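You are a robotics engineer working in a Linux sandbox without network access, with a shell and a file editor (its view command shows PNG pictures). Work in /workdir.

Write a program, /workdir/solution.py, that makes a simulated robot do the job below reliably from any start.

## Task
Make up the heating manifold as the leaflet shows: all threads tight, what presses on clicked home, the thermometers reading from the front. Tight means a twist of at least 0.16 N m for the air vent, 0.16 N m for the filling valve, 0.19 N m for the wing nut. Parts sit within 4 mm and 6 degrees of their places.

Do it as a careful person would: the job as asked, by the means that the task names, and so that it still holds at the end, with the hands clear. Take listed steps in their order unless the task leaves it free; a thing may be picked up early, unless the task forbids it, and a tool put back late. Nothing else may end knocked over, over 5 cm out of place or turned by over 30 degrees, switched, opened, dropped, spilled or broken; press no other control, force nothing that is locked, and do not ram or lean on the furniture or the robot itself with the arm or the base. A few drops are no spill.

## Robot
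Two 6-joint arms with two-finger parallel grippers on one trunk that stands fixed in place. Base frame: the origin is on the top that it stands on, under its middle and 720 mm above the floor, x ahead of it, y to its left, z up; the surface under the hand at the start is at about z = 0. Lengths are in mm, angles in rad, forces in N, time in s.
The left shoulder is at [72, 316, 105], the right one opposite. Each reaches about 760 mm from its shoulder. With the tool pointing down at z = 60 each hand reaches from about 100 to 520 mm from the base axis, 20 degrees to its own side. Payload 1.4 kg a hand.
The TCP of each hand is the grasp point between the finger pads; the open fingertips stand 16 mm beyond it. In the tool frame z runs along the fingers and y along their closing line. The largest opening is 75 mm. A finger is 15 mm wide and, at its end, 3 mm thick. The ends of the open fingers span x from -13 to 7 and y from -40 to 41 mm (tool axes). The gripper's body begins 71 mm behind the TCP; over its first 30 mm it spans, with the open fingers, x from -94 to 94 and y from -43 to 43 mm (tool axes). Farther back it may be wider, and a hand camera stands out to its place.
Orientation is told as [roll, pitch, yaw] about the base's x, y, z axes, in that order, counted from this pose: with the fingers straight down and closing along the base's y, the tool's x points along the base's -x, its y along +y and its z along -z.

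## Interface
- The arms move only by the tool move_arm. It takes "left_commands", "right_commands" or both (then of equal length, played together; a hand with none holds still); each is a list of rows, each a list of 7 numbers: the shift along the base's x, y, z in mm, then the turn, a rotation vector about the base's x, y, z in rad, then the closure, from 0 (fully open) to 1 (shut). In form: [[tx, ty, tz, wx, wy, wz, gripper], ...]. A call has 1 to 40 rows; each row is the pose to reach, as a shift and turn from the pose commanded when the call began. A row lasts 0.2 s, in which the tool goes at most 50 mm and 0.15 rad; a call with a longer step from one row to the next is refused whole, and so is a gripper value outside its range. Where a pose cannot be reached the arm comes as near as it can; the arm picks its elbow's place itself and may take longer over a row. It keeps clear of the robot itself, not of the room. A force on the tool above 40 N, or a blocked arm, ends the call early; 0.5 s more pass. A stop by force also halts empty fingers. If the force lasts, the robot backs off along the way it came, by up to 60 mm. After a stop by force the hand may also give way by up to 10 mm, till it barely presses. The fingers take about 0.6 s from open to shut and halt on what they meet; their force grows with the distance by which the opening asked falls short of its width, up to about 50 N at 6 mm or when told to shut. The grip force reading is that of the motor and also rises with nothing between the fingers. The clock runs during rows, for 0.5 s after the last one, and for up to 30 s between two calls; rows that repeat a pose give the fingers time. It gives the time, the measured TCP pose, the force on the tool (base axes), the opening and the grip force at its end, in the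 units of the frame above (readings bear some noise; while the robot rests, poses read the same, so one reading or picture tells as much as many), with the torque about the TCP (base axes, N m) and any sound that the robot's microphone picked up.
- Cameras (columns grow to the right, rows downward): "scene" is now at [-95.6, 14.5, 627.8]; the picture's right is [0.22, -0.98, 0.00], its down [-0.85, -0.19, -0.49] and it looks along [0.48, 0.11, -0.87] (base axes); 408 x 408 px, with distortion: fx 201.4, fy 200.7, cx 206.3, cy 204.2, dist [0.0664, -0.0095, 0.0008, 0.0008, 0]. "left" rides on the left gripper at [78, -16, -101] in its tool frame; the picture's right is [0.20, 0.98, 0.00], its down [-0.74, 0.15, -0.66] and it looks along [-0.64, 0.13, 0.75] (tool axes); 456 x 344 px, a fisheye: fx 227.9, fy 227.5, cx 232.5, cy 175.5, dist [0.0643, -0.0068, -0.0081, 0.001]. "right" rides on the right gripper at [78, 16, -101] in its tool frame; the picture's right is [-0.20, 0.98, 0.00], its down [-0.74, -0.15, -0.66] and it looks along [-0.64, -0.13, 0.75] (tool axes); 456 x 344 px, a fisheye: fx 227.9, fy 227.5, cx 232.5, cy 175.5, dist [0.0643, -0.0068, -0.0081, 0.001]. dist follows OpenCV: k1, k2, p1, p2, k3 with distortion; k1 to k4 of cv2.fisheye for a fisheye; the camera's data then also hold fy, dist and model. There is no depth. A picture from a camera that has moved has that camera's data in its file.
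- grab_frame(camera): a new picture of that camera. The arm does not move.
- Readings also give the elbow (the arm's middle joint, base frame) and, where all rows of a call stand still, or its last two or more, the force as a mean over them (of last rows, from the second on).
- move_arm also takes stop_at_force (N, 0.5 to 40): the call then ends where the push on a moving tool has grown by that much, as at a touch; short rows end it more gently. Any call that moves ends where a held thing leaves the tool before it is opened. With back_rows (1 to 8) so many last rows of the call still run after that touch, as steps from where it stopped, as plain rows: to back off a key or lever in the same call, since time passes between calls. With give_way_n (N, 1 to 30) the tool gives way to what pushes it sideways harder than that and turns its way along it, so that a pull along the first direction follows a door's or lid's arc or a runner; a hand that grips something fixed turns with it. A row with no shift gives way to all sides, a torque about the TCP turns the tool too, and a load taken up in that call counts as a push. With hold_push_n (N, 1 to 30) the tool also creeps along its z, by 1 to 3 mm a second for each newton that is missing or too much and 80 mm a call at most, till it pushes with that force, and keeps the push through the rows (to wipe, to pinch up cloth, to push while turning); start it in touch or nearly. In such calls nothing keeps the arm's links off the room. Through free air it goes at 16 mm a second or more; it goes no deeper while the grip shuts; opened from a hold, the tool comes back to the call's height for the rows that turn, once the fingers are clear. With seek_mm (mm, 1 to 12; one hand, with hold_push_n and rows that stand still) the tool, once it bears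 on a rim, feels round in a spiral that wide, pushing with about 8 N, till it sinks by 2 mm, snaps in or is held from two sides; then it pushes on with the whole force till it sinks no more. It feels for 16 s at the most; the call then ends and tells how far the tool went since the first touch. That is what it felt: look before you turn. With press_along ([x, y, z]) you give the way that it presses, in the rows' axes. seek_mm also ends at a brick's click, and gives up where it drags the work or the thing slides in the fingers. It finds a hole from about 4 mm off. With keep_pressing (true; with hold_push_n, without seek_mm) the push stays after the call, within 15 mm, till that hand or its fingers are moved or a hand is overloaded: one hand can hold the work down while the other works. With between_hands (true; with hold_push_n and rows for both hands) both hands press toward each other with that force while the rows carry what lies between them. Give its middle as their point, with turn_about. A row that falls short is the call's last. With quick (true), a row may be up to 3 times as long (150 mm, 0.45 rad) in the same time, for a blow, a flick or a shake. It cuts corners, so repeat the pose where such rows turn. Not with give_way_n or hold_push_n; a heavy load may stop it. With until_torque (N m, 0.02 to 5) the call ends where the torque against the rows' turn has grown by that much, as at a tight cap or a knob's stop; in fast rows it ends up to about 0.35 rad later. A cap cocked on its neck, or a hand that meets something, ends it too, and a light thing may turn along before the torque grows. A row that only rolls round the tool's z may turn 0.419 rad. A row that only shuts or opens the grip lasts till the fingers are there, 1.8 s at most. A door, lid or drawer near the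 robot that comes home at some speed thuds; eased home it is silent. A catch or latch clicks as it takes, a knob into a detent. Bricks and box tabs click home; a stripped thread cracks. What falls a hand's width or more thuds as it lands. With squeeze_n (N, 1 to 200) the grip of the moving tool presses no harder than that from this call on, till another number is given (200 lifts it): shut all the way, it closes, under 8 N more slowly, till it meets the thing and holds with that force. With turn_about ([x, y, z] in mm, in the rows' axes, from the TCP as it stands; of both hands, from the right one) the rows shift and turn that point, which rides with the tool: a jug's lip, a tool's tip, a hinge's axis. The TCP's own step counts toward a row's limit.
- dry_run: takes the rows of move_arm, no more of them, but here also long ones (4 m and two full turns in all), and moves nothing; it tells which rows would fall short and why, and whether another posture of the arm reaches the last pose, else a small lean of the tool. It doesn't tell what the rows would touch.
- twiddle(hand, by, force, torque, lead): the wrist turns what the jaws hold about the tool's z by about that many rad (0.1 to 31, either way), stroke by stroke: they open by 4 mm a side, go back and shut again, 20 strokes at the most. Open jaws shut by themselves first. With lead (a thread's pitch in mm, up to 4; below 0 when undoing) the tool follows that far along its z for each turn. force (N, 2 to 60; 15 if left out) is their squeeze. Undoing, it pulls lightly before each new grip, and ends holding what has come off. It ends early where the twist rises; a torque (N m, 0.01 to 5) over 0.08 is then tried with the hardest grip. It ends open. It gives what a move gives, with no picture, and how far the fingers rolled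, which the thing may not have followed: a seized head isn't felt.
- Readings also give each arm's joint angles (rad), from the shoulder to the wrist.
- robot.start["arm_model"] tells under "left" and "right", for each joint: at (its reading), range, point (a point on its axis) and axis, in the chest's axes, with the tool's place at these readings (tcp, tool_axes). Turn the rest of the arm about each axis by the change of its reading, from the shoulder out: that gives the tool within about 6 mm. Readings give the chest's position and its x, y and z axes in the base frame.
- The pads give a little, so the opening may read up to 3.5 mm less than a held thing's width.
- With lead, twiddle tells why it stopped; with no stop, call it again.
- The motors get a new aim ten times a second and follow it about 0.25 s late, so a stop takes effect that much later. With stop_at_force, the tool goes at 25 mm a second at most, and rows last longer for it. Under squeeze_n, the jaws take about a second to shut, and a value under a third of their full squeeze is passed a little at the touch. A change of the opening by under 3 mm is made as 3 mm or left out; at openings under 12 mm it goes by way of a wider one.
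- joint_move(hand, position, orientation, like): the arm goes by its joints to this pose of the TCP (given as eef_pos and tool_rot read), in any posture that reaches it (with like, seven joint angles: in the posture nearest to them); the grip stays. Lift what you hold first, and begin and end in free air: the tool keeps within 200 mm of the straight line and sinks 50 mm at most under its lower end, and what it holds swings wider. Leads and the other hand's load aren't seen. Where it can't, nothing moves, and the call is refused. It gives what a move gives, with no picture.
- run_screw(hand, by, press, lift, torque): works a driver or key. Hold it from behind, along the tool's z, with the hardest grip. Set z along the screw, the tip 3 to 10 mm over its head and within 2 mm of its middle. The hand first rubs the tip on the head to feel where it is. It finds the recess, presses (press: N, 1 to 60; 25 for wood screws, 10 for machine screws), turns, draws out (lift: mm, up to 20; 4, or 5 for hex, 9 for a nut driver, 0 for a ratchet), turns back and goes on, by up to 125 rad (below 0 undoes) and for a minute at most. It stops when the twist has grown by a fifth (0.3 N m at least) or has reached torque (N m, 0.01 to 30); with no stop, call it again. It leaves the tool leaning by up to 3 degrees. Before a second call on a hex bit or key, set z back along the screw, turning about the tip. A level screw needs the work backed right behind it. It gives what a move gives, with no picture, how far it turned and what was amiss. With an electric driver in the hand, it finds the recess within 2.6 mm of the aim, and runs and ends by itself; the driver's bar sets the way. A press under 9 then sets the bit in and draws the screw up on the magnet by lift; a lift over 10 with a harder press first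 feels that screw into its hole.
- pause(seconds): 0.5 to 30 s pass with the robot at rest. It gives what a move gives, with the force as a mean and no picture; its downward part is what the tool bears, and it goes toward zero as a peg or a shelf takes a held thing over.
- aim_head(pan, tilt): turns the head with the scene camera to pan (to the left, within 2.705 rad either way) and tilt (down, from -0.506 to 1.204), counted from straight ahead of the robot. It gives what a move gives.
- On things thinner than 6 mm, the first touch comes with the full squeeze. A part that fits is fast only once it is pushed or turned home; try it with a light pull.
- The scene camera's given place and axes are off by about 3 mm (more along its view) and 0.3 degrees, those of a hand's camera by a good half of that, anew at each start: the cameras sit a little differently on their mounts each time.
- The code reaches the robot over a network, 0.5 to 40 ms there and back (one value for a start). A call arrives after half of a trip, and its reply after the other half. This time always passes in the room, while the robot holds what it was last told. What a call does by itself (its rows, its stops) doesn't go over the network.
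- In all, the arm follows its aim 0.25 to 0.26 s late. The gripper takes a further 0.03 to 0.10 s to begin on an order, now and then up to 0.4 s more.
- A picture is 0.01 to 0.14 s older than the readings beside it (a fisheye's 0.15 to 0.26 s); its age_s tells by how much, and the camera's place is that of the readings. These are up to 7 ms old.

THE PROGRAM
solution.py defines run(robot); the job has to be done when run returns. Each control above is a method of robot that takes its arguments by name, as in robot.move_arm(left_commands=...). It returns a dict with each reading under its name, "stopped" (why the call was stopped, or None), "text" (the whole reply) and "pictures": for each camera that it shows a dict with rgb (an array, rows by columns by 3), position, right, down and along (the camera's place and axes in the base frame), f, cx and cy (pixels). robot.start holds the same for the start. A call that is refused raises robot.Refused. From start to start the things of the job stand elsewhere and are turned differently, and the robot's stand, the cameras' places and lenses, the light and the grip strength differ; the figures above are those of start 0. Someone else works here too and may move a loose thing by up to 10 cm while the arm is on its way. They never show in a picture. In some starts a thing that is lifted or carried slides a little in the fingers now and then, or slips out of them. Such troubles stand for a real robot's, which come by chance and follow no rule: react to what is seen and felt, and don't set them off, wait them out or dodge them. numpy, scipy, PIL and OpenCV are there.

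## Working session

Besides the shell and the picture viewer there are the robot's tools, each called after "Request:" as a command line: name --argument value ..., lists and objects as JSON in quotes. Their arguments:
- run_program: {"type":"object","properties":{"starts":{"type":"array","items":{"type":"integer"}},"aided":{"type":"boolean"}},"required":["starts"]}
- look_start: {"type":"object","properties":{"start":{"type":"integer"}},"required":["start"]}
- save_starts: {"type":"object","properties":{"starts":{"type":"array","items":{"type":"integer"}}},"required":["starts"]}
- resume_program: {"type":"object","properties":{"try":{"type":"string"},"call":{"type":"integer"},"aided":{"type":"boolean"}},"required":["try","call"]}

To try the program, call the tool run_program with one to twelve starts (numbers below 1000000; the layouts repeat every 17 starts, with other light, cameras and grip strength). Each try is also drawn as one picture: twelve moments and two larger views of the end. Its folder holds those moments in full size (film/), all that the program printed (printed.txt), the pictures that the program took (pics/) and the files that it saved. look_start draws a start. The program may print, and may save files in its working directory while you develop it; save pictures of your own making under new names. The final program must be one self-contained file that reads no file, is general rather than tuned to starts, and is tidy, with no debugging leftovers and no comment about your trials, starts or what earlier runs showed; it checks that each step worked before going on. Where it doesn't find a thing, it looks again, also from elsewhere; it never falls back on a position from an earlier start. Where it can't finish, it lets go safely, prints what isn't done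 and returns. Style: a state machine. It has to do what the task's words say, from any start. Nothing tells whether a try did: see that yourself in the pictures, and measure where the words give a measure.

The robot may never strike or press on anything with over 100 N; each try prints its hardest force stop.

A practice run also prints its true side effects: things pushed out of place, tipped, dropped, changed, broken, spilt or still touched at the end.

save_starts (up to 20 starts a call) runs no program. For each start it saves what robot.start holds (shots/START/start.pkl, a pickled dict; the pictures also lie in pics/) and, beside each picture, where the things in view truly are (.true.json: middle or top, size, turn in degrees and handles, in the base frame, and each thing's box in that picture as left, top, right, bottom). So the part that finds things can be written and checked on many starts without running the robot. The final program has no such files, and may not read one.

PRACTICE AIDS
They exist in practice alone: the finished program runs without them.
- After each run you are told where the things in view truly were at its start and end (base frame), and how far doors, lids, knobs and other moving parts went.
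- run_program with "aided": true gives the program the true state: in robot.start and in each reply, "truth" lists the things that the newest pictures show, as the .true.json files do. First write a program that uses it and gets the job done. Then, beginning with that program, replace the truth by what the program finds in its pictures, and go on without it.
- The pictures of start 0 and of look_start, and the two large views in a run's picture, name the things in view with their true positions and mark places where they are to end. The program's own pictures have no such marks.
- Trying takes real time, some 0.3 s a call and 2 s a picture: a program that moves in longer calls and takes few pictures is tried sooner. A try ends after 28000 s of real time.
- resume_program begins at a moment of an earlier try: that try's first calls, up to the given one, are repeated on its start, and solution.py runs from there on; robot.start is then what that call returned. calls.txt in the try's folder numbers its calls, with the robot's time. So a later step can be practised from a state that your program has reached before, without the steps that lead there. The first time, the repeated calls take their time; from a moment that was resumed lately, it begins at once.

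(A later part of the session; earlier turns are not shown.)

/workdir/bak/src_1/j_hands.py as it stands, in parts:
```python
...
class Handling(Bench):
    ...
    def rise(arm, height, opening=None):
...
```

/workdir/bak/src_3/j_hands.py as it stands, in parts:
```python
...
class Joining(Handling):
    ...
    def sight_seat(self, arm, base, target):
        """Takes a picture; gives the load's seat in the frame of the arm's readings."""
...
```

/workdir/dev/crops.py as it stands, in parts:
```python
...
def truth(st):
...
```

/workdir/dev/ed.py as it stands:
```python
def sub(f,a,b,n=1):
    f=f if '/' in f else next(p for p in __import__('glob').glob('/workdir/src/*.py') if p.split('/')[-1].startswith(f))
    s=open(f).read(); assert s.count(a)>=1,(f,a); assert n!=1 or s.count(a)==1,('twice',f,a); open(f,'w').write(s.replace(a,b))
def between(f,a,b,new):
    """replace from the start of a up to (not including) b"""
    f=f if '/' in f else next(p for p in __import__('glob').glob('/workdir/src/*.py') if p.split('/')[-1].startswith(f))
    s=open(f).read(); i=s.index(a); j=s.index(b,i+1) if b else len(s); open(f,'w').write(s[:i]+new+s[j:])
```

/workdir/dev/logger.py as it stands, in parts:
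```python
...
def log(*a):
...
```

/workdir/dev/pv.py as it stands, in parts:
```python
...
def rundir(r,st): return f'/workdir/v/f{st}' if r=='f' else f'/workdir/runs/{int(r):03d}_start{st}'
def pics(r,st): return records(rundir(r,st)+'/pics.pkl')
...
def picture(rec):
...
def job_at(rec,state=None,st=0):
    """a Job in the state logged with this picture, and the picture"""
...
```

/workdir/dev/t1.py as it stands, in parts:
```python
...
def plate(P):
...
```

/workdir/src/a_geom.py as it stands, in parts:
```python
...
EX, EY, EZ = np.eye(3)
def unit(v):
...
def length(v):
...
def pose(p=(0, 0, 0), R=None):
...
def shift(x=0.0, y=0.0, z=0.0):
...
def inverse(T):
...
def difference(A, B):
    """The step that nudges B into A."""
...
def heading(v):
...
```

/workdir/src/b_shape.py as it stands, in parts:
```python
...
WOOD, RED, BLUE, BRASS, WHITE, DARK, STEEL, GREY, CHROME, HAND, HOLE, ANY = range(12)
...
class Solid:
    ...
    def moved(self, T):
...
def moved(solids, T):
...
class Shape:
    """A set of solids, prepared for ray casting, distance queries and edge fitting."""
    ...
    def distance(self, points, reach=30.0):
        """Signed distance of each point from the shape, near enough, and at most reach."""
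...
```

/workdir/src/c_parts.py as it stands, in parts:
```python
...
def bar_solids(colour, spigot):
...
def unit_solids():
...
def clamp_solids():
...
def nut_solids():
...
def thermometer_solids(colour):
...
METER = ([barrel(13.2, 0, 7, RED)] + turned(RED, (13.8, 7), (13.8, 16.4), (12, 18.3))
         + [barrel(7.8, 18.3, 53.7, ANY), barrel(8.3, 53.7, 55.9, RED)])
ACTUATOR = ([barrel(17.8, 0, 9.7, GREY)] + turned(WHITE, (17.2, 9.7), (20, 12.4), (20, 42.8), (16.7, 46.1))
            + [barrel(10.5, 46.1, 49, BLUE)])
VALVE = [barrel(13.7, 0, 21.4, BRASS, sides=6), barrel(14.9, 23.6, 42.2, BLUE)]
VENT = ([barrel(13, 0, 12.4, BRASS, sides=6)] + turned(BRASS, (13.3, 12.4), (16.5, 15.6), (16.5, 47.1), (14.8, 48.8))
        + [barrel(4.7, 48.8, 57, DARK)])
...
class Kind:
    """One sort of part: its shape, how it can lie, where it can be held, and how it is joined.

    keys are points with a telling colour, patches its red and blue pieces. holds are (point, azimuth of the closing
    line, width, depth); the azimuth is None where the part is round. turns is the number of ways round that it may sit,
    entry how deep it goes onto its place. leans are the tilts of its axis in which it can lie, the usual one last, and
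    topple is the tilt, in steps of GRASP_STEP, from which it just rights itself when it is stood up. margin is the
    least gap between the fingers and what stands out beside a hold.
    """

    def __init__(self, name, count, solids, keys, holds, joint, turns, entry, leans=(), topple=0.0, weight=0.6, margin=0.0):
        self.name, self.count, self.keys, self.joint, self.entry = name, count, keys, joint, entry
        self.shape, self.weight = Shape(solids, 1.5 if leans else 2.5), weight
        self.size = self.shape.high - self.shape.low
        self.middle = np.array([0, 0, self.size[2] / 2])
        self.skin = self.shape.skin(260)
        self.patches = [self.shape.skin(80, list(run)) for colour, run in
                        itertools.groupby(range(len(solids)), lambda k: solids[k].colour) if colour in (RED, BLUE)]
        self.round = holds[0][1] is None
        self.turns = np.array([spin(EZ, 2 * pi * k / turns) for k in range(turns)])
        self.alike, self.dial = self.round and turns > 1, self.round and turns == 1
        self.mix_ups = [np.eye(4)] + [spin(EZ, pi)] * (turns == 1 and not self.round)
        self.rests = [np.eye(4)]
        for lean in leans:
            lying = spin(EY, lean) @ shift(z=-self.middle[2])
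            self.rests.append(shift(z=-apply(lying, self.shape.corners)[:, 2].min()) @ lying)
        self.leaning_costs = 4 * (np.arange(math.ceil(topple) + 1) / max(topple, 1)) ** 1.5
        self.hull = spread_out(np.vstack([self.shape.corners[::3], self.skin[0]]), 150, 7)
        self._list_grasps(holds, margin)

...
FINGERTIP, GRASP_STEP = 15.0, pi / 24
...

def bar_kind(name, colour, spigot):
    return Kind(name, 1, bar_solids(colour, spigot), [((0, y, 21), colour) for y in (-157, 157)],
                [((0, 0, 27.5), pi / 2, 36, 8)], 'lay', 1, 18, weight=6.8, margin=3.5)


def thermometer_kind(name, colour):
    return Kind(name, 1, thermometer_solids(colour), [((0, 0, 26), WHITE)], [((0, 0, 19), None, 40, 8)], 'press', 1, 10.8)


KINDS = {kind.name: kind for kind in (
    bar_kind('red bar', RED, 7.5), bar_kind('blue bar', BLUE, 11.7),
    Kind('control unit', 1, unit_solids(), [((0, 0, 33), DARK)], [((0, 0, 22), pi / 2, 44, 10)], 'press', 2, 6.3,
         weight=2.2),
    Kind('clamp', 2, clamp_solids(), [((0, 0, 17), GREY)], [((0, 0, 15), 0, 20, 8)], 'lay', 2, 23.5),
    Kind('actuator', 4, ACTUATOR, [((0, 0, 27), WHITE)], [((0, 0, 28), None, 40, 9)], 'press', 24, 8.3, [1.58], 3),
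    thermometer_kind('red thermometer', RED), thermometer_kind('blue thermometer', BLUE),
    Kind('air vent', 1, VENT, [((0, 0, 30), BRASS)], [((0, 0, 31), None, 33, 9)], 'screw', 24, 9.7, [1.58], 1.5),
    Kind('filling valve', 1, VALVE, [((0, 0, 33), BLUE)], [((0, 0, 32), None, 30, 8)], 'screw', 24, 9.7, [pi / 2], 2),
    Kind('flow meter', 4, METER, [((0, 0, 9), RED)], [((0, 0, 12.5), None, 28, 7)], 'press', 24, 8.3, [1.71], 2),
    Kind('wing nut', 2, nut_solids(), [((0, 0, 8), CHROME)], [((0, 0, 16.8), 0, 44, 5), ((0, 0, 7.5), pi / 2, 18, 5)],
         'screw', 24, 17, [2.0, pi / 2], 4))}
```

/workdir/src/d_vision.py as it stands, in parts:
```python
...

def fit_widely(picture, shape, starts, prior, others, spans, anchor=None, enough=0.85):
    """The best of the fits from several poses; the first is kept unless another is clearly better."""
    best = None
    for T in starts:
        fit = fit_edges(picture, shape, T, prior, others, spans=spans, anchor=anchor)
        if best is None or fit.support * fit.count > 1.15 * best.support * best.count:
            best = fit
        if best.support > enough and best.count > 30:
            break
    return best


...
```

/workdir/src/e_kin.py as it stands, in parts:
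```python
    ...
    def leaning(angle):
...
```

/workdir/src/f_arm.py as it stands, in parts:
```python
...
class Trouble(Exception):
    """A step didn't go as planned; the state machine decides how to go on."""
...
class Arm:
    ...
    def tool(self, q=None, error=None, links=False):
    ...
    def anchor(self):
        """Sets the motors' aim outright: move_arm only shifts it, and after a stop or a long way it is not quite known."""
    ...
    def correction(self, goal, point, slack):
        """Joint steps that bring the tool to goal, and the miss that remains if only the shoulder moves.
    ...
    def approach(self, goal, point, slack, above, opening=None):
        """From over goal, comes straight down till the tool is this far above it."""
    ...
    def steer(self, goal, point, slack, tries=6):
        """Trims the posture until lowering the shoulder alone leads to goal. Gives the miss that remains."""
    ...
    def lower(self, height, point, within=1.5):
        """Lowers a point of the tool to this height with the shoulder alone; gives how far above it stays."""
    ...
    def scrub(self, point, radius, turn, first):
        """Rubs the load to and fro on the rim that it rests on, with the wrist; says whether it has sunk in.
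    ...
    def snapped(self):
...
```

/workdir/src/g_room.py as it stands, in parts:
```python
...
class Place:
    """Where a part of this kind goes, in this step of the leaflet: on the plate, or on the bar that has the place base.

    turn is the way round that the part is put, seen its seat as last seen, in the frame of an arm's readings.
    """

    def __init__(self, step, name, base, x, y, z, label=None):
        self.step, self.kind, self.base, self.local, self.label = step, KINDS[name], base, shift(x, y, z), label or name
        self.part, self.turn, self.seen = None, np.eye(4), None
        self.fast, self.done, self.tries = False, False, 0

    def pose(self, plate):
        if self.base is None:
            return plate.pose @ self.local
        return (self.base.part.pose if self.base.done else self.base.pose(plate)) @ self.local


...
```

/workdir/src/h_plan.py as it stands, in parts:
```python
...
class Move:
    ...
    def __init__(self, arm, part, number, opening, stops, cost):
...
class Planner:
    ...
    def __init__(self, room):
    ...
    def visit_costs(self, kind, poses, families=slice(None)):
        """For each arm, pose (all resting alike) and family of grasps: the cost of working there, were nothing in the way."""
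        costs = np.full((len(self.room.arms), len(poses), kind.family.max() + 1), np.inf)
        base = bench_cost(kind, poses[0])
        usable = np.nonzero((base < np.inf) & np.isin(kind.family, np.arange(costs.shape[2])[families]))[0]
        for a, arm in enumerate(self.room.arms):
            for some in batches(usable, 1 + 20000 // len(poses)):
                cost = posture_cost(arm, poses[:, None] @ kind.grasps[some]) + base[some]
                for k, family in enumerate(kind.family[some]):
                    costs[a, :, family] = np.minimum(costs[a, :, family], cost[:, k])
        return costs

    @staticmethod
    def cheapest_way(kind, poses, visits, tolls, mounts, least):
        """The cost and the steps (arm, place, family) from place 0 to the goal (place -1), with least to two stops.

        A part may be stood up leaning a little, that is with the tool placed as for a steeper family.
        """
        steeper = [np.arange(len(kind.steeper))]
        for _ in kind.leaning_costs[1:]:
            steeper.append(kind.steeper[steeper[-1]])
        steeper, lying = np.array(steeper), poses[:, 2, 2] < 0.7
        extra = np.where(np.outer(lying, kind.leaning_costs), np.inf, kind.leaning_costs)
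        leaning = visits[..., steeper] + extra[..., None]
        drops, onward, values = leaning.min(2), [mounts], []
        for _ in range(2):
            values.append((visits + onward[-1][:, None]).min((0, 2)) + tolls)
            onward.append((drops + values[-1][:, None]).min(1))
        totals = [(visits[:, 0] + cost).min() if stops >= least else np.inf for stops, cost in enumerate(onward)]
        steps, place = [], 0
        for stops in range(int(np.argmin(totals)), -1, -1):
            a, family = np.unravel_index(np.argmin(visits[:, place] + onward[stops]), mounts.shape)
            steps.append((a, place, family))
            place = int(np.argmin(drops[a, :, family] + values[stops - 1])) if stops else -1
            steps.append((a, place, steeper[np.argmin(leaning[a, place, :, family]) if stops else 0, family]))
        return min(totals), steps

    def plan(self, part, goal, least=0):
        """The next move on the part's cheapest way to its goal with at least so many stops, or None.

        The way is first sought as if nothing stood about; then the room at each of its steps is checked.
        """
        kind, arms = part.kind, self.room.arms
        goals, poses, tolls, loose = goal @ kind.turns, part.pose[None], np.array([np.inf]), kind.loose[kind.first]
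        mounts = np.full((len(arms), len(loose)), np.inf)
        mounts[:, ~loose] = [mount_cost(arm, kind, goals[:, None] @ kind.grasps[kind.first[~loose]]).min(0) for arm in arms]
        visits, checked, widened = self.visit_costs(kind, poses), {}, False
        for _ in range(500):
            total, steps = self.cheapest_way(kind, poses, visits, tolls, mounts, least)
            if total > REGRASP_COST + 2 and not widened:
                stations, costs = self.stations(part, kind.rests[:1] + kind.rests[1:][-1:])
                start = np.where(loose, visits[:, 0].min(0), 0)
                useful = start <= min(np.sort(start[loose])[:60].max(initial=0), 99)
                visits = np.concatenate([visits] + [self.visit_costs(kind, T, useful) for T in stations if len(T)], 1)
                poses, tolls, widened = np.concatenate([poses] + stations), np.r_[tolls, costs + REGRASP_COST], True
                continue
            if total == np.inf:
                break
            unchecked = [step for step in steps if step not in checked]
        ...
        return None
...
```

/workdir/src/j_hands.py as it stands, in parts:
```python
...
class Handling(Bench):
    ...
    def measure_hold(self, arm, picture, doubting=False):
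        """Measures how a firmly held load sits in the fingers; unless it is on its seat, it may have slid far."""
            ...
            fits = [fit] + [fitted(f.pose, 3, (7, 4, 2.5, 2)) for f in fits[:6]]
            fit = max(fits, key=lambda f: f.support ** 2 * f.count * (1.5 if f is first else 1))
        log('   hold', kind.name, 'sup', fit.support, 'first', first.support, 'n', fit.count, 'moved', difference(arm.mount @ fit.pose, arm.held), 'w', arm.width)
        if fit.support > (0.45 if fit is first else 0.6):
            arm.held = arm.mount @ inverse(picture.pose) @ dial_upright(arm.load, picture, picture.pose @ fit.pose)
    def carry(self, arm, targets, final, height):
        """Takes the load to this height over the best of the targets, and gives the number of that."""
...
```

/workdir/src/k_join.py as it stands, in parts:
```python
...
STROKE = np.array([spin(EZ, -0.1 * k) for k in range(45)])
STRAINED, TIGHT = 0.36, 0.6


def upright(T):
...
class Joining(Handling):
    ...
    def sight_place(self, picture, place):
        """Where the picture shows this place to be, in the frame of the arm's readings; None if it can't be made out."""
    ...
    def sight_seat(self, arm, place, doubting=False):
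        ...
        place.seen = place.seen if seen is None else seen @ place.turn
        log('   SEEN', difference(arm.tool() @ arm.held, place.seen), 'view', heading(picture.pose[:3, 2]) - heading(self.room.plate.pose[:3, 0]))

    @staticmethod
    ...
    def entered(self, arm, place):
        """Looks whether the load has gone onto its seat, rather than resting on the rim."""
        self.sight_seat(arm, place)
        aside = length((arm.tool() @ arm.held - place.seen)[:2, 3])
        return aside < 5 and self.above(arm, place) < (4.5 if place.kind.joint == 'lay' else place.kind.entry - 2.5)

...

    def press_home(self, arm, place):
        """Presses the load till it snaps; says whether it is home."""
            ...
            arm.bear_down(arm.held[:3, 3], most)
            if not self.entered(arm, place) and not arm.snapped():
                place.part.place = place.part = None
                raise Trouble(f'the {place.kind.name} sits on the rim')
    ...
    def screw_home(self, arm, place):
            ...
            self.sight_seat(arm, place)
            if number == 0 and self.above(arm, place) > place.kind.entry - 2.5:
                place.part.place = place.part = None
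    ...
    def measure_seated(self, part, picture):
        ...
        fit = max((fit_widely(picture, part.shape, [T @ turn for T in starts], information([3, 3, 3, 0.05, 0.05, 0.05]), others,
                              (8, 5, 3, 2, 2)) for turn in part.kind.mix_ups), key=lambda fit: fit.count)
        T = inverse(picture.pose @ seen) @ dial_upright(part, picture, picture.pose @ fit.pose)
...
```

```bash
cd /workdir; cat > /tmp/e1.py <<'EOF'
from ed import *
sub('h_', """        leaning = visits[..., steeper] + extra[..., None]
        drops, onward, values = leaning.min(2), [mounts], []
""", """        drops, onward, values = visits, [mounts], []
        for families, cost in zip(steeper[1:], np.float32(extra.T[1:])):
            drops = np.minimum(drops, visits[..., families] + cost[:, None])
""")
sub('h_', "steps.append((a, place, steeper[np.argmin(leaning[a, place, :, family]) if stops else 0, family]))",
 "lean = np.argmin(visits[a, place, steeper[:, family]] + extra[place]) if stops else 0\n            steps.append((a, place, steeper[lean, family]))")
sub('h_', "kind.family.max() + 1), np.inf)", "kind.family.max() + 1), np.inf, np.float32)")
sub('h_', "mounts = np.full((len(arms), len(loose)), np.inf)", "mounts = np.full((len(arms), len(loose)), np.inf, np.float32)")
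sub('h_', "values.append((visits + onward[-1][:, None]).min((0, 2)) + tolls)", "values.append(np.float32((visits + onward[-1][:, None]).min((0, 2)) + tolls))")
EOF
PYTHONPATH=dev python3 /tmp/e1.py; cd dev; python3 m1.py | cut -c1-110 | tail -19
```

```text
wing nut (256,-517) | r 7.6 t22>45 (227,-500) | r 0.1 t0>0 2s
wing nut (663,-408) | r 18.8 t45>45 (430,-425) | r 7.0 t30>45 (429,-426) | r 0.7 t14>14 3s
flow meter (323,202) | l 0.5 t22>22 0s
flow meter (458,278) | l 0.6 t22>22 0s
flow meter (361,351) | l 1.7 t29>29 0s
flow meter (395,224) | r 4.9 t37>37 0s
actuator (328,-458) | r 5.9 t38>52 (280,-500) | r 0.1 t7>7 1s
actuator (148,-226) | r 6.0 t38>52 (205,-175) | r 0.2 t7>7 1s
actuator (339,-262) | r 11.4 t14>14 (430,-400) | r 5.8 t38>52 (430,-400) | r 0.1 t7>7 3s
actuator (319,-344) | r 6.5 t30>52 (304,-350) | r 0.1 t7>7 1s
red thermometer (409,159) | l 0.2 t7>7 0s
blue thermometer (546,250) | l 0.4 t14>14 0s
filling valve (486,153) | l 18.1 t0>0L (455,275) | l 5.9 t37>52 (230,150) | r 0.2 t7>7 2s
air vent (520,383) | l 10.7 t6>6 (480,400) | l 6.6 t38>52 (205,125) | r 0.3 t0>0 2s
plans 159 now 97 cpu 16
pics 159 now 124 cpu 16
(2805, 510)
viewpoints 159 now 153 cpu 17
take_in 164 now 164 cpu 21
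```

```bash
cd /workdir/dev; python3 land.py 'thermo|clamp' 14 15 16 17 18 | cut -c1-220; python3 land.py 'valve|vent' 14 15 16 17 18 | cut -c1-250
```

```text
clamp
   014/0 (2.2 0.1 3.0) 
   014/2 (-0.5 0.2 2.7) 
   014/4 (-1.0 -0.2 4.2) 
   014/6 (0.5 -1.1 26.8) 
   016/0 (-1.3 0.8 -0.7) 
   016/0 (-1.1 0.5 15.0) s14 (-0.7 0.9 13.6) s14 (-1.5 -0.4 14.6) s15 (0.4 1.9 25.3) s16 (-2.1 -0.4 15.8) s16 (1.4 0.6 25.3) s16 (-0.8 1.0 19.5) s17 (-0.4 0.7 17.8) s16 (-1.0 -0.0 15.9) s16 (-0.7 0.3 15.7) s16 (-2.0 0.4 
   016/3 (2.2 -2.4 23.9) s4 
   016/3 (-0.4 1.2 2.0) 
   017/0 (7.8 1.4 -4.7) (-1.4 -1.0 3.1) 
   017/0 (-1.2 -0.7 1.0) 
   017/3 (-1.2 -0.2 0.9) 
   017/3 (2.5 -1.1 24.4) s25 (0.3 0.9 0.7) 
   018/13 (-0.7 -0.3 1.2) 
   018/13 (0.3 -0.3 23.8) s3 
   018/15 (0.4 0.2 24.0) s4 
   018/15 (0.0 -0.2 23.9) s2 
   018/15 (0.9 0.3 24.7) s0 
   018/23 (0.5 -0.4 23.1) s-0 (0.5 0.1 23.3) s23 (0.5 -1.4 23.3) s0 (0.7 1.0 23.5) s1 (0.2 0.8 24.1) s1 (1.7 0.1 24.3) s4 (1.0 0.9 26.0) s25 (1.3 1.0 26.0) s25 (0.6 -0.8 25.9) s25 (1.5 1.7 25.8) s25 (0.3 -0.7 26.0) s25 (
   018/23 (-0.9 -1.6 1.7) 
   018/23 (0.3 -2.9 1.3) 
   018/28 (-0.3 0.3 1.6) 
   018/28 (-0.4 -0.4 0.7) 
red thermometer
   014/0 (1.0 0.1 5.9) 
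   014/2 (1.0 1.3 21.1) 
   014/6 (0.1 0.0 17.0) 
   016/7 (0.4 -0.5 6.9) 
   017/2 (-0.3 -0.1 8.0) 
   018/13 (1.1 0.0 7.9) 
   018/15 (-0.6 -0.1 7.7) 
   018/23 (0.1 0.3 8.3) s7 
   018/28 (0.8 -0.2 7.0) 
blue thermometer
   016/7 (1.0 -0.7 -0.1) 
   017/2 (0.6 0.2 6.2) 
   018/13 (0.2 0.0 7.4) 
   018/15 (-0.9 0.5 7.5) 
   018/23 (-0.6 0.2 7.6) 
   018/28 (-2.1 0.4 8.8) s9 (-1.8 0.9 8.8) s9 (0.5 0.2 6.8) 
filling valve
   014/0 (1.7 5.9 5.2) 
   014/4 (-0.1 -0.2 6.6) 
   014/6 (0.3 0.0 3.8) 
   017/2 (2.1 0.2 1.4) (2.6 0.2 9.1) s9 (-3.1 0.6 9.0) s8 (-0.7 -1.9 7.7) s8 (2.4 -2.1 8.5) s5 
   018/13 (2.0 -0.3 1.3) 
   018/15 (0.3 -0.3 8.3) s8 (-0.4 -0.1 8.8) s9 (-0.8 -0.2 8.3) s8 (0.7 -0.4 5.6) 
   018/23 (0.4 -0.6 7.4) s7 (0.1 -0.4 7.3) s-2 (-1.6 -0.3 7.7) s8 (0.7 -1.3 7.9) s-1 (-0.0 0.6 7.0) 
   018/28 (1.1 1.3 6.5) 
air vent
   014/4 (0.3 2.4 10.5) 
   014/6 (0.2 -0.5 3.5) 
   017/2 (1.7 0.2 1.4) 
   018/13 (-0.7 0.3 6.1) 
   018/15 (2.1 0.2 5.1) 
   018/23 (0.7 0.3 2.2) 
   018/28 (1.6 0.0 1.8) 
```

```bash
cd /workdir/dev; cat > t75.py <<'EOF'
"""depth bias of held parts against model scale"""
from pv import *
import re
name=sys.argv[1];base={'filling valve':VALVE,'air vent':VENT,'flow meter':METER,'actuator':ACTUATOR}[name]
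variants=[(1,1),(.987,.987),(.98,1),(.97,1)]
shapes=[Shape(moved(base,np.diag([a,a,b,1])),1.5) for a,b in variants]
for w in sys.argv[2:]:
    r,st=map(int,w.split(':'));R=pics(r,st);L=open(rundir(r,st)+'/log.txt').read().split('\n')
    seen={int(l.split()[1]):i for i,l in enumerate(L) if ' SEEN ' in l}
    out=[]
    for rec in R:
        if rec['load']!=name or rec['n'] not in seen: continue
        i=seen[rec['n']];prev=' '.join(L[i-5:i])
        if 'stroke' not in prev and 'lowered' not in prev and 'press' not in prev: continue
        b,arm,pic=job_at(rec,st=st);place=b.place;arm.q=rec['q'];arm.slackened=lambda:rec['q']
        seat=b.sight_place(pic,place)
        if seat is None: continue
        row=[]
        for sh in shapes:
            KINDS[name].shape=sh;arm.held=rec['held'];b.measure_hold(arm,pic)
            d=(pic.pose@inverse(arm.mount)@arm.held-seat)[:3,3];a=heading(seat[:3,3]-pic.pose[:3,3])
            row.append((d[0]*cos(a)+d[1]*sin(a),d[2]))
        out.append(('S' if 'stroke' in prev else 'P' if 'press' in prev else 'L',row))
        if len(out)>7: break
    for k,row in out: print(w,k,' | '.join('%5.1f %5.1f'%x for x in row))
EOF
python3 t75.py 'filling valve' 17:2 18:13 18:15 18:23; python3 t75.py 'air vent' 17:2 18:13 18:23 18:28
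```

```text
17:2 L   2.1   1.5 |   1.3   3.0 |   1.3   2.7 |   0.9   3.3
17:2 S   1.3   1.0 |   0.6   2.1 |   0.5   2.0 |   0.1   2.3
17:2 L   2.6   9.2 |   1.2  10.5 |   1.1  10.3 |   0.4  10.9
17:2 L   2.6   8.8 |   2.0  10.1 |   1.8   9.9 |   1.2  10.4
17:2 L  -3.1   8.9 |  -3.8  10.2 |  -3.8  10.1 |  -4.4  10.7
17:2 L  -3.3   8.4 |  -3.9   9.6 |  -4.0   9.5 |  -4.4  10.0
17:2 L  -0.8   7.7 |  -1.4   9.0 |  -1.5   8.9 |  -1.8   9.4
17:2 L  -3.6   7.9 |  -4.2   9.3 |  -4.3   9.2 |  -4.7   9.7
18:13 L   2.1   1.1 |   1.4   2.4 |   1.3   2.2 |   0.9   2.7
18:13 S   3.3  -0.9 |   2.6   0.5 |   2.6   0.1 |   2.2   0.7
18:13 S   1.4  -1.2 |   0.9  -0.1 |   0.9  -0.4 |   0.4   0.0
18:13 S   0.6  -1.8 |   0.7  -0.9 |   0.5  -1.2 |   0.4  -0.8
18:13 S   0.1  -2.5 |   0.4  -1.8 |   0.2  -2.1 |   0.2  -1.8
18:13 S   0.9  -3.3 |   0.8  -2.3 |   0.6  -2.6 |   0.2  -2.2
18:13 S   2.5  -2.5 |   2.4  -1.7 |   2.2  -2.0 |   2.1  -1.7
18:15 L   0.2   8.3 |  -0.5   9.4 |  -0.6   9.2 |  -0.9   9.6
18:15 L  -1.1   8.4 |  -1.7   9.4 |  -1.7   9.2 |  -2.0   9.6
18:15 L  -0.5   8.7 |  -1.1   9.6 |  -1.1   9.4 |  -1.4   9.9
18:15 L  -2.6   8.5 |  -3.1   9.3 |  -3.1   9.1 |  -3.5   9.4
18:15 L  -0.9   8.1 |  -1.6   9.4 |  -1.6   9.1 |  -2.0   9.5
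18:15 L  -4.2   7.9 |  -4.8   9.0 |  -4.8   8.7 |  -5.2   9.2
18:15 L   0.7   5.5 |  -0.1   6.8 |  -0.0   6.5 |  -0.4   7.0
18:15 S   1.5   0.2 |   1.1   1.5 |   0.9   1.3 |   0.7   1.7
18:23 L   0.3   7.4 |  -0.5   8.7 |  -0.5   8.4 |  -0.9   8.9
18:23 L  -1.8   7.4 |  -2.5   8.7 |  -2.5   8.4 |  -2.9   8.9
18:23 L  -0.1   7.5 |  -0.8   8.7 |  -0.8   8.4 |  -1.2   8.9
18:23 L  -2.1  -1.3 |  -2.8  -0.2 |  -2.7  -0.5 |  -3.0  -0.1
18:23 L  -1.5   7.8 |  -2.3   9.1 |  -2.3   8.8 |  -2.7   9.3
18:23 L  -3.7   7.7 |  -4.5   9.1 |  -4.5   8.9 |  -4.9   9.4
18:23 L   0.7   8.1 |   0.0   9.1 |  -0.0   8.9 |  -0.3   9.3
18:23 L  -0.3  -1.4 |  -1.0  -0.1 |  -1.0  -0.4 |  -1.3   0.1
17:2 L   1.7   1.3 |   1.4   2.3 |   1.4   2.0 |   1.7   2.0
17:2 S   1.2   1.7 |   1.4   2.4 |   1.4   2.2 |   1.8   2.3
17:2 S   4.0  -0.5 |   3.7   0.4 |   3.9   0.0 |   3.8   0.3
17:2 S   1.8   0.4 |   2.4   0.8 |   1.8   0.4 |   2.9   0.5
17:2 S   2.9  -1.1 |   4.0  -0.9 |   4.1  -1.3 |   4.0  -1.0
17:2 S   1.0  -1.9 |   1.3  -1.4 |   1.3  -1.7 |   1.5  -1.7
18:13 L  -0.8   6.1 |  -1.2   7.1 |  -1.1   6.8 |  -1.1   7.0
18:13 S   2.5   0.7 |   3.1   0.9 |   3.1   0.5 |   4.2  -0.1
18:13 S   2.2   1.5 |   1.7   2.2 |   2.0   1.7 |   1.9   1.8
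18:13 S   2.8   0.6 |   3.9   1.0 |   4.1   0.6 |   4.6   0.7
18:13 S   3.2  -0.5 |   4.2  -0.0 |   4.2  -0.4 |   4.7  -0.3
18:13 S   2.3  -1.1 |   3.4  -0.7 |   3.5  -1.0 |   4.2  -1.1
18:13 S   3.7  -1.7 |   4.7  -1.5 |   4.8  -1.8 |   5.2  -1.8
18:23 L   0.6   2.1 |   0.3   3.0 |   5.1  -1.3 |   4.9  -1.0
18:23 S   0.8   1.7 |   1.3   2.3 |   1.3   2.0 |   1.6   2.0
18:23 S   2.3   0.7 |   3.1   1.1 |   3.2   0.7 |   3.8   0.8
18:23 S   3.5   0.1 |   4.5   0.4 |   4.6   0.1 |   4.9   0.2
18:23 S   4.4  -1.4 |   5.0  -0.9 |   4.8  -1.2 |   5.3  -1.2
18:23 S   2.7  -1.5 |   3.4  -1.0 |   3.4  -1.3 |   3.5  -1.2
18:28 L   1.7   1.7 |   7.7  -0.7 |   7.4  -0.7 |   6.8   0.1
18:28 S   1.6   1.7 |   1.7   2.5 |   1.4   2.3 |   1.4   2.6
18:28 S   1.1   1.5 |   0.7   2.4 |   0.7   2.0 |   2.0   1.9
18:28 S   1.2   1.1 |   0.9   2.0 |   1.0   1.7 |   0.9   1.9
18:28 S   2.5  -0.6 |   3.7  -0.4 |   3.6  -0.7 |   4.5  -1.0
18:28 S   1.5  -0.5 |   1.9  -0.1 |   1.5  -0.2 |   2.5  -0.8
18:28 S   3.5  -3.0 |   4.5  -2.6 |   4.6  -2.9 |   4.6  -2.7
```

```bash
cd /workdir/dev; cat zoom.py; grep -n "PLAN air\|PLAN fill" ../runs/018_start23/log.txt ../runs/018_start28/log.txt | cut -c1-150; awk '/PLAN filling/{c++} c>=1' ../runs/018_start23/log.txt | grep -v "scrub\|manifold sup\|base sup" | awk '/lowered/{n++} n>=3 && n<=5' | cut -c1-170 | head -40
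```

```text
"""zoom.py RUN ST kindword n1 n2 ... : crop round the (held or nearest) part, raw and with the model"""
from pv import *
r,st,word=sys.argv[1],int(sys.argv[2]),sys.argv[3];P=pics(r,st);ims=[];lab=[];H=int(os.environ.get('H',50));S=int(os.environ.get('S',3))
for a in sys.argv[4:]:
    i=next(i for i,p in enumerate(P) if p['n']==int(a));p=P[i];nx=P[min(i+1,len(P)-1)];pic=picture(p)
    if p['load']:
        rec=dict(p,held=nx['held'] if nx['load'] else p['held']);c=apply(inverse(p['mount'])@rec['held'],KINDS[p['load']].middle);state=p['state']
    else:
        rec=p;state=nx['state']
        c=min((apply(inverse(p['pose'])@T,KINDS[n].middle) for n,T,*_ in state['parts'] if word in n),key=length)
        state=dict(state,parts=[(n,T,m,pl,False) for n,T,m,pl,h in state['parts']])
    u,v=pic.pixels(c).astype(int);u=int(np.clip(u,H+15,441-H));v=int(np.clip(v,H,344-H));crop=(u-H-15,v-H,u+H+15,v+H)
    ims+=[up(pic.rgb[crop[1]:crop[3],crop[0]:crop[2]].astype(np.uint8),S)[::-1,::-1],shown(rec,state,S,crop)];lab+=[a,a]
sheet(ims,int(os.environ.get('C',4)),labels=lab)
../runs/018_start23/log.txt:1709:4617 2583 PLAN filling valve [264 442 15] merit 0.51 left cost 5.96 final False tilt 0.654
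../runs/018_start23/log.txt:1721:4663 2606 PLAN filling valve [203 127 21.9] merit 0.822 right cost 0.092 final True tilt 0.013
../runs/018_start23/log.txt:1887:5075 2775 NO PLAN filling valve []
../runs/018_start23/log.txt:1890:5095 2784 PLAN air vent [549 309 16.8] merit 0.426 left cost 6.62 final False tilt 0.664
../runs/018_start23/log.txt:1902:5145 2811 PLAN air vent [206 175 30.1] merit 0.595 right cost 0.436 final True tilt 0.003
../runs/018_start23/log.txt:1965:5392 2949 NO PLAN filling valve [array([ 387.774, -213.919,   14.975])]
../runs/018_start23/log.txt:1968:5429 2970 NO PLAN filling valve [array([ 387.83 , -215.904,   14.974])]
../runs/018_start23/log.txt:1971:5461 2990 NO PLAN filling valve [array([ 389.081, -217.202,   14.975])]
../runs/018_start23/log.txt:1974:5630 3098 NO PLAN filling valve [array([ 387.186, -214.306,   14.974])]
../runs/018_start23/log.txt:1977:5676 3126 NO PLAN filling valve [array([ 387.1  , -216.989,   14.975])]
../runs/018_start23/log.txt:1980:5695 3138 NO PLAN filling valve [array([ 385.951, -212.52 ,   14.975])]
../runs/018_start23/log.txt:1983:5716 3154 NO PLAN filling valve [array([ 388.409, -211.956,   14.975])]
../runs/018_start23/log.txt:1986:5725 3158 NO PLAN filling valve [array([ 387.113, -215.008,   14.975])]
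../runs/018_start23/log.txt:1989:5752 3178 NO PLAN filling valve [array([ 388.841, -214.163,   14.974])]
../runs/018_start23/log.txt:1992:5788 3199 NO PLAN filling valve [array([ 387.961, -215.875,   14.975])]
../runs/018_start23/log.txt:1995:5814 3215 NO PLAN filling valve [array([ 387.327, -215.262,   14.974])]
../runs/018_start28/log.txt:1362:3560 1958 PLAN filling valve [278 303 13.7] merit 0.718 left cost 7.69 final False tilt 0.788
../runs/018_start28/log.txt:1374:3598 1978 PLAN filling valve [227 152 20.3] merit 0.946 right cost 0.151 final True tilt 0
../runs/018_start28/log.txt:1410:3699 2031 NO PLAN filling valve []
../runs/018_start28/log.txt:1413:3711 2039 PLAN air vent [124 104 13.9] merit 0.75 left cost 6.4 final False tilt 0.667
../runs/018_start28/log.txt:1424:3716 2046 PLAN air vent [124 104 13.9] merit 0.75 left cost 7.66 final False tilt 0.798
../runs/018_start28/log.txt:1436:3754 2066 PLAN air vent [151 77 28.3] merit 0.75 right cost 0.274 final True tilt 0.006
../runs/018_start28/log.txt:1506:4019 2212 NO PLAN filling valve [array([ 392.214, -315.876,   14.975])]
../runs/018_start28/log.txt:1509:4038 2220 NO PLAN filling valve [array([ 392.011, -318.574,   14.975])]
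../runs/018_start28/log.txt:1512:4046 2224 NO PLAN filling valve [array([ 392.664, -317.592,   14.974])]
../runs/018_start28/log.txt:1515:4054 2228 NO PLAN filling valve [array([ 392.136, -316.858,   14.975])]
../runs/018_start28/log.txt:1518:4065 2236 NO PLAN filling valve [array([ 392.018, -317.916,   14.974])]
../runs/018_start28/log.txt:1521:4074 2240 NO PLAN filling valve [array([ 393.172, -317.702,   14.975])]
../runs/018_start28/log.txt:1524:4082 2244 NO PLAN filling valve [array([ 393.29 , -317.441,   14.975])]
../runs/018_start28/log.txt:1527:4089 2248 NO PLAN filling valve [array([ 392.917, -317.558,   14.974])]
../runs/018_start28/log.txt:1530:4097 2252 NO PLAN filling valve [array([ 393.052, -317.868,   14.975])]
../runs/018_start28/log.txt:1533:4104 2256 NO PLAN filling valve [array([ 393.061, -318.916,   14.975])]
../runs/018_start28/log.txt:1536:4112 2260 NO PLAN filling valve [array([ 393.014, -318.669,   14.975])]
4798 2663   lowered [-0.2 -0.6 6.8|-0.011 0.011 -0.119] F 8.84
4798 2664    hold filling valve sup 0.96 first 0.96 n 49.5 moved [-0.3 0.0 0.1|0.001 -0.009 -0.000] w 28.8
4798 2664    SEEN [0.3 0.2 7.3|0.002 0.019 -0.118] view 2.01
4826 2676   lowered [14.0 7.7 -1.9|0.010 -0.001 -0.106] F -0.34
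4826 2677    hold filling valve sup 0.919 first 0.919 n 42.9 moved [0.4 0.0 -0.8|0.002 0.004 -0.001] w 28.8
4826 2677    SEEN [16.2 9.4 -1.5|0.018 -0.011 -0.108] view 1.99
4836 2680    hold filling valve sup 0.875 first 0.875 n 50 moved [0.4 -0.0 -0.1|0.001 0.008 0.001] w 28.8
4836 2680    SEEN [18.3 10.3 17.6|0.046 -0.075 -0.107] view 1.91
4851 2686   steered [-0.0 -0.5 0.0|0.006 -0.005 0.121] from [-17.5 -11.0 0.0|-0.032 0.049 0.107]
4851 2687    hold filling valve sup 0.96 first 0.96 n 47.9 moved [-0.7 -0.2 0.4|0.001 -0.015 -0.001] w 28.8
4851 2687    SEEN [2.1 -0.4 15.6|0.023 -0.002 -0.127] view 1.97
4861 2689   steered [0.1 -0.2 0.0|-0.007 -0.019 0.136] from [-1.4 -0.4 0.0|-0.011 -0.020 0.127]
4866 2691   lowered [-0.4 -0.6 7.4|-0.001 0.030 -0.135] F 8.28
4866 2692    hold filling valve sup 1 first 1 n 51.7 moved [-0.3 -0.0 0.3|0.002 -0.005 -0.000] w 28.8
4866 2692    SEEN [0.9 -1.3 7.7|0.007 0.030 -0.135] view 2.01
```

```bash
cd /workdir/dev; grep -n "lowered\|turned" ../runs/018_start28/log.txt | tail -9 | cut -c1-100;  python3 - <<'EOF'
from pv import *
for r,st in ((18,28),(18,23),(18,13)):
    print([p['n'] for p in pics(r,st) if p['load']=='air vent'])
EOF
```

```text
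1418:3716 2045     ! dry_run left hand would fall short: row 24, 25, 26 (row 24: the arm would meet 
1419:3716 2046     ! dry_run left hand would fall short: row 24, 25, 26 (row 24: the arm would meet 
1452:3802 2089   lowered [0.3 0.4 0.9|0.002 0.008 0.049] F 2.1
1463:3827 2106    turned 3.9 above 1.72 tight False
1470:3866 2128    turned 7.5 above 1.51 tight False
1477:3906 2150    turned 11.2 above 0.992 tight False
1484:3945 2172    turned 14.9 above -0.568 tight False
1491:3987 2195    turned 18.6 above -0.508 tight False
1498:4013 2209    turned 19.3 above -2.82 tight True
[220, 224, 2057, 2061, 2079, 2083, 2085, 2090, 2106, 2128, 2150, 2172, 2195, 2209]
[2800, 2804, 2825, 2829, 2831, 2836, 2852, 2875, 2897, 2921, 2946]
[1895, 1899, 1917, 1921, 1942, 1946, 1948, 1951, 1959, 1981, 2003, 2026, 2049, 2071]
```

```bash
cd /workdir/dev; H=45 S=3 C=4 python3 zoom.py 18 28 vent 2085 2090 2150 2209
```

```text
(no output)
```

View /workdir/v/a.png

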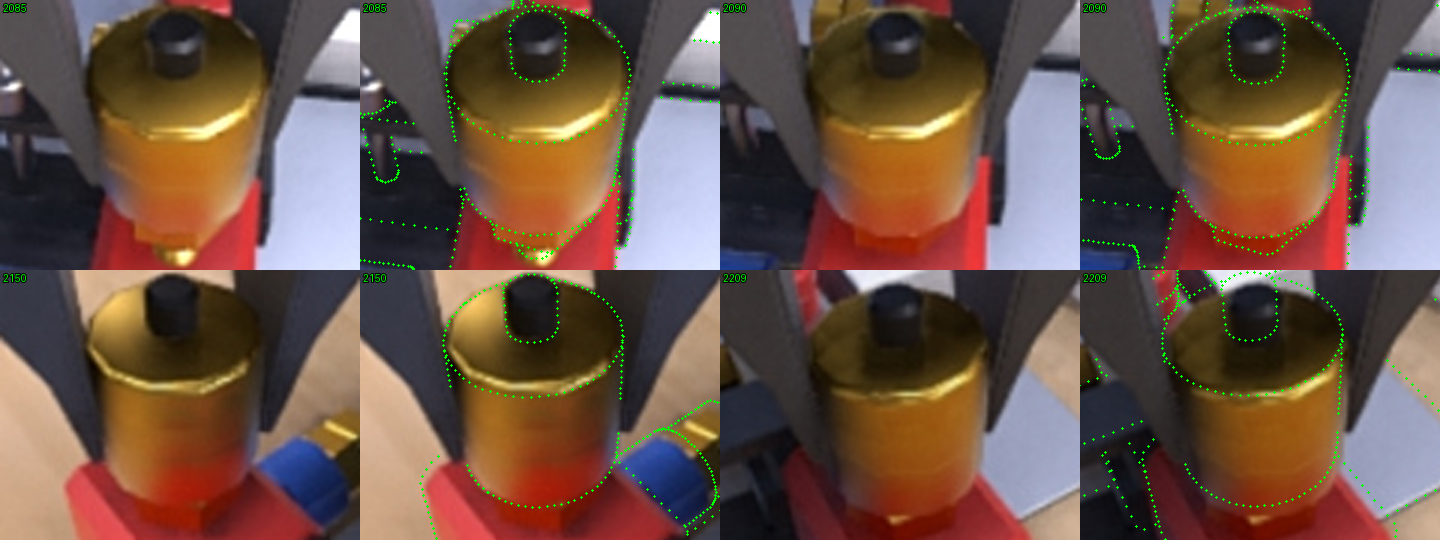

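```bash
cd /workdir; cat > /tmp/e1.py <<'EOF'
from ed import *
# ---- kinds
sub('c_', """line, width, depth); the azimuth is None where the part is round. turns is the number of ways round that it may sit,
    entry how deep it goes onto its place. leans are the tilts of its axis in which it can lie, the usual one last, and
    topple is the tilt, in steps of GRASP_STEP, from which it just rights itself when it is stood up. margin is the
    least gap between the fingers and what stands out beside a hold.
""", """line, width, depth); the azimuth is None where the part is round. turns is the number of ways round that it may sit.
    heights are how far over its seat it rests on the rim, and how far at most once it has entered. leans are the tilts
    of its axis in which it can lie, the usual one last, and topple is the tilt, in steps of GRASP_STEP, from which it
    just rights itself when it is stood up. margin is the least gap between the fingers and what stands out beside a
    hold, and beyond how much too far from the camera the held part is apt to be seen.
""")
sub('c_', """    def __init__(self, name, count, solids, keys, holds, joint, turns, entry, leans=(), topple=0.0, weight=0.6, margin=0.0):
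        self.name, self.count, self.keys, self.joint, self.entry = name, count, keys, joint, entry
        self.shape, self.weight = Shape(solids, 1.5 if leans else 2.5), weight
""", """    def __init__(self, name, count, solids, keys, holds, joint, turns, heights, leans=(), topple=0.0, weight=0.6,
                 margin=0.0, beyond=0.0):
        self.name, self.count, self.keys, self.joint, (self.entry, self.lodged) = name, count, keys, joint, heights
        self.shape, self.weight, self.beyond = Shape(solids, 1.5 if leans else 2.5), weight, beyond
""")
between('c_', "def bar_kind(", None, '''def bar_kind(name, colour, spigot):
    return Kind(name, 1, bar_solids(colour, spigot), [((0, y, 21), colour) for y in (-157, 157)],
                [((0, 0, 27.5), pi / 2, 36, 8)], 'lay', 1, (18, 4.8), weight=6.8, margin=3.5)


def thermometer_kind(name, colour):
    return Kind(name, 1, thermometer_solids(colour), [((0, 0, 26), WHITE)], [((0, 0, 19), None, 40, 8)],
                'press', 1, (10.8, 9.2))


KINDS = {kind.name: kind for kind in (
    bar_kind('red bar', RED, 7.5), bar_kind('blue bar', BLUE, 11.7),
    Kind('control unit', 1, unit_solids(), [((0, 0, 33), DARK)], [((0, 0, 22), pi / 2, 44, 10)],
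         'press', 2, (6.3, 4.7), weight=2.2),
    Kind('clamp', 2, clamp_solids(), [((0, 0, 17), GREY)], [((0, 0, 15), 0, 20, 8)], 'lay', 2, (23.4, 6)),
    Kind('actuator', 4, ACTUATOR, [((0, 0, 27), WHITE)], [((0, 0, 28), None, 40, 9)], 'press', 24, (10, 5.8), [1.58], 3),
    thermometer_kind('red thermometer', RED), thermometer_kind('blue thermometer', BLUE),
    Kind('air vent', 1, VENT, [((0, 0, 30), BRASS)], [((0, 0, 31), None, 33, 9)],
         'screw', 24, (9.7, 4.3), [1.58], 1.5, beyond=1.1),
    Kind('filling valve', 1, VALVE, [((0, 0, 33), BLUE)], [((0, 0, 32), None, 30, 8)],
         'screw', 24, (9.9, 4.3), [pi / 2], 2, beyond=1.6),
    Kind('flow meter', 4, METER, [((0, 0, 9), RED)], [((0, 0, 12.5), None, 28, 7)],
         'press', 24, (9.3, 4.7), [1.71], 2, beyond=0.8),
    Kind('wing nut', 2, nut_solids(), [((0, 0, 8), CHROME)], [((0, 0, 16.8), 0, 44, 5), ((0, 0, 7.5), pi / 2, 18, 5)],
         'screw', 24, (17.6, 12), [2.0, pi / 2], 4))}
''')
# ---- places
sub('g_', """    turn is the way round that the part is put, seen its seat as last seen, in the frame of an arm's readings.
""", """    turn is the way round that the part is put, seen its seat as last seen, in the frame of an arm's readings, and
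    sight the level direction in which the camera then looked at it.
""")
sub('g_', "self.part, self.turn, self.seen = None, np.eye(4), None", "self.part, self.turn, self.seen, self.sight = None, np.eye(4), None, EX")
# ---- joining
sub('k_', "STRAINED, TIGHT = 0.36, 0.6\n", """STRAINED, TIGHT = 0.36, 0.6
TRIAL_SPOTS = ((0, 0), (0, 0), (0.8, 0), (-0.8, 0), (0, 0.8), (0, -0.8), (0, 0), (1.6, 0), (-1.6, 0), (0.7, 0.9), (-0.7, -0.9), (0, 0))
""")
sub('k_', """        log('   SEEN', difference(arm.tool() @ arm.held, place.seen), 'view', heading(picture.pose[:3, 2]) - heading(self.room.plate.pose[:3, 0]))
""", """        place.sight = unit((place.seen - picture.pose)[:3, 3] * (1, 1, 0))
        log('   SEEN', difference(arm.tool() @ arm.held, place.seen), 'h', self.above(arm, place), 'view', heading(place.sight))
""")
between('k_', "    @staticmethod\n    def above(", "    def press_home(", '''    @staticmethod
    def offset(arm, place):
        return (arm.tool() @ arm.held - place.seen)[:3, 3]

    def above(self, arm, place):
        """How far the load is above its seat, if it is right over it; what is seen too far off is also seen too low."""
        return self.offset(arm, place) @ (EZ + 0.75 * place.sight)

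    def lodged(self, arm, place):
        """Whether the load was last seen to have entered its seat, rather than resting on the rim."""
        kind, offset = place.kind, self.offset(arm, place)
        return (length(offset[:2]) < (5.5 if kind.weight > 1 else 9) and self.above(arm, place) < kind.lodged
                and offset[2] < kind.lodged + 2.7)

    def put_on(self, arm, place):
        """Brings the load over its seat and lowers it on; where it lands on the rim, it is rubbed in or aimed anew.

        The height at which it rests on the rim tells how far the camera misjudges its distance.
        """
        kind, place.seen, beyond = place.kind, None, place.kind.beyond
        place.turn = kind.turns[self.carry(arm, place.pose(self.room.plate) @ kind.turns, True, kind.entry + 22)]
        slack = np.array([0.5, 0.5, 2, 0.025, 0.025, 0.5 if len(kind.turns) > 2 else 0.012 if kind.dial else 0.008])

        def over_rim(along=0.0, across=0.0):
            aside = (beyond + along) * place.sight + across * np.cross(EZ, place.sight)
            return shift(*aside[:2], kind.entry - 1) @ place.seen @ inverse(arm.held)

        def enters():
            foot = arm.held[:3, 3]
            if kind.entry < 10.5 or arm.lower(place.seen[2, 3] + kind.entry - 9, foot) < 4:
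                arm.lower(place.seen[2, 3] - 2, foot)
            log('  lowered', difference(arm.tool() @ arm.held, place.seen), 'F', arm.push)
            self.sight_seat(arm, place)
            return self.lodged(arm, place) or kind.joint == 'press' and arm.snapped()

        self.sight_seat(arm, place)
        arm.approach(over_rim(), arm.held[:3, 3], slack, 9)
        for attempt, spot in enumerate(TRIAL_SPOTS[:None if kind.joint == 'screw' else 6]):
            for look in range(3):
                self.sight_seat(arm, place, attempt % 3 == 2 and look == 0)
                start = arm.correction(over_rim(*spot), arm.held[:3, 3], slack)[1]
                miss = arm.steer(over_rim(*spot), arm.held[:3, 3], slack)
                log('  steered', miss, 'from', start, 'beyond', beyond)
                if length(miss[:2]) < 1.2 and length(start[:2]) < 4:
                    break
            arm.heard = ''
            if enters():
                return
            offset = self.offset(arm, place)
            if abs(offset[2] - kind.entry) < 3.5 and len(kind.rests) > 1:
                beyond += (np.clip(0.75 * (kind.entry - offset[2]), -2, 2.4) - beyond) / 2
            miss = beyond * place.sight - offset
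            if length(miss[:2]) < 5 and kind.joint != 'screw':
                arm.scrub(arm.held[:3, 3], 2.0 + 0.3 * attempt, 0.015 * (len(kind.turns) < 3 and not kind.dial), heading(miss))
                if enters():
                    return
            arm.rise(max(kind.entry + 9 - self.offset(arm, place)[2], 6))
            arm.anchor()
        raise Trouble(f'the {kind.name} does not go onto its place')

''')
sub('k_', """            if not self.entered(arm, place) and not arm.snapped():
""", """            self.sight_seat(arm, place)
            if not (arm.snapped() or self.lodged(arm, place)):
""")
sub('k_', "if number == 0 and self.above(arm, place) > place.kind.entry - 2.5:", "if number == 0 and not self.lodged(arm, place):")
sub('k_', """                              (8, 5, 3, 2, 2)) for turn""", """                              (8, 5, 3, 2, 2), favour=1.6) for turn""")
sub('d_', "anchor=None, enough=0.85):", "anchor=None, enough=0.85, favour=1.15):")
sub('d_', '''the first is kept unless another is clearly better."""''', '''an earlier one is kept unless a later one is favour times as good."""''')
sub('d_', "> 1.15 * best.support", "> favour * best.support")
sub('j_', "key=lambda f: f.support ** 2 * f.count * (1.5 if f is first else 1))", "key=lambda f: f.count * (1.5 - 0.3 * doubting if f is first else 1) * (f.support > 0.45 or f is first))")
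sub('j_', "if fit.support > (0.45 if fit is first else 0.6):", "if fit.support > 0.42:")
EOF
PYTHONPATH=dev python3 /tmp/e1.py; grep -n "entry" src/l_job.py src/j_hands.py src/h_plan.py; cd dev; python3 - <<'EOF'
from crops import truth
import numpy as np
P=[(t['name'],*np.round(t['centre']),st) for st in range(17) for t in truth(st)]
for p in sorted(P,key=lambda p:p[1])[:8]: print(p)
print(sorted(set(p[0] for p in P)))
print(sorted(round(np.hypot(p[1]-60,abs(p[2])-300)) for p in P)[:10])
print([p[1:] for p in P if 'wrench' in p[0] or 'spanner' in p[0]])
print(sorted(p[3] for p in P if 'nut' in p[0]))
EOF
```

```text
src/l_job.py:142:            if place.kind.joint == 'lay' or T[2, 3] > place.kind.entry - 2:
src/l_job.py:152:                if self.above(arm, place) < place.kind.entry - 1 or arm.width < 3:
('blue-ended bar', np.float64(109.0), np.float64(13.0), np.float64(26.0), 0)
('actuator', np.float64(134.0), np.float64(-220.0), np.float64(20.0), 11)
('red-ended bar', np.float64(141.0), np.float64(-5.0), np.float64(26.0), 12)
('actuator', np.float64(150.0), np.float64(-494.0), np.float64(20.0), 7)
('actuator', np.float64(152.0), np.float64(-228.0), np.float64(20.0), 13)
('control unit', np.float64(154.0), np.float64(182.0), np.float64(17.0), 13)
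('blue-ended bar', np.float64(156.0), np.float64(-184.0), np.float64(26.0), 3)
('actuator', np.float64(157.0), np.float64(-569.0), np.float64(20.0), 12)
['actuator', 'air vent', 'blue thermometer', 'blue-ended bar', 'clamp', 'control unit', 'filling valve', 'flow meter', 'red thermometer', 'red-ended bar', 'wing nut']
[103, 107, 109, 117, 122, 136, 138, 151, 151, 154]
[]
[np.float64(9.0), np.float64(9.0), np.float64(9.0), np.float64(9.0), np.float64(9.0), np.float64(9.0), np.float64(9.0), np.float64(9.0), np.float64(9.0), np.float64(9.0), np.float64(9.0), np.float64(9.0), np.float64(9.0), np.float64(9.0), np.float64(9.0), np.float64(9.0), np.float64(9.0), np.float64(9.0), np.float64(9.0), np.float64(9.0), np.float64(9.0), np.float64(9.0), np.float64(9.0), np.float64(9.0), np.float64(9.0), np.float64(9.0), np.float64(9.0), np.float64(9.0), np.float64(9.0), np.float64(9.0), np.float64(9.0)]
```

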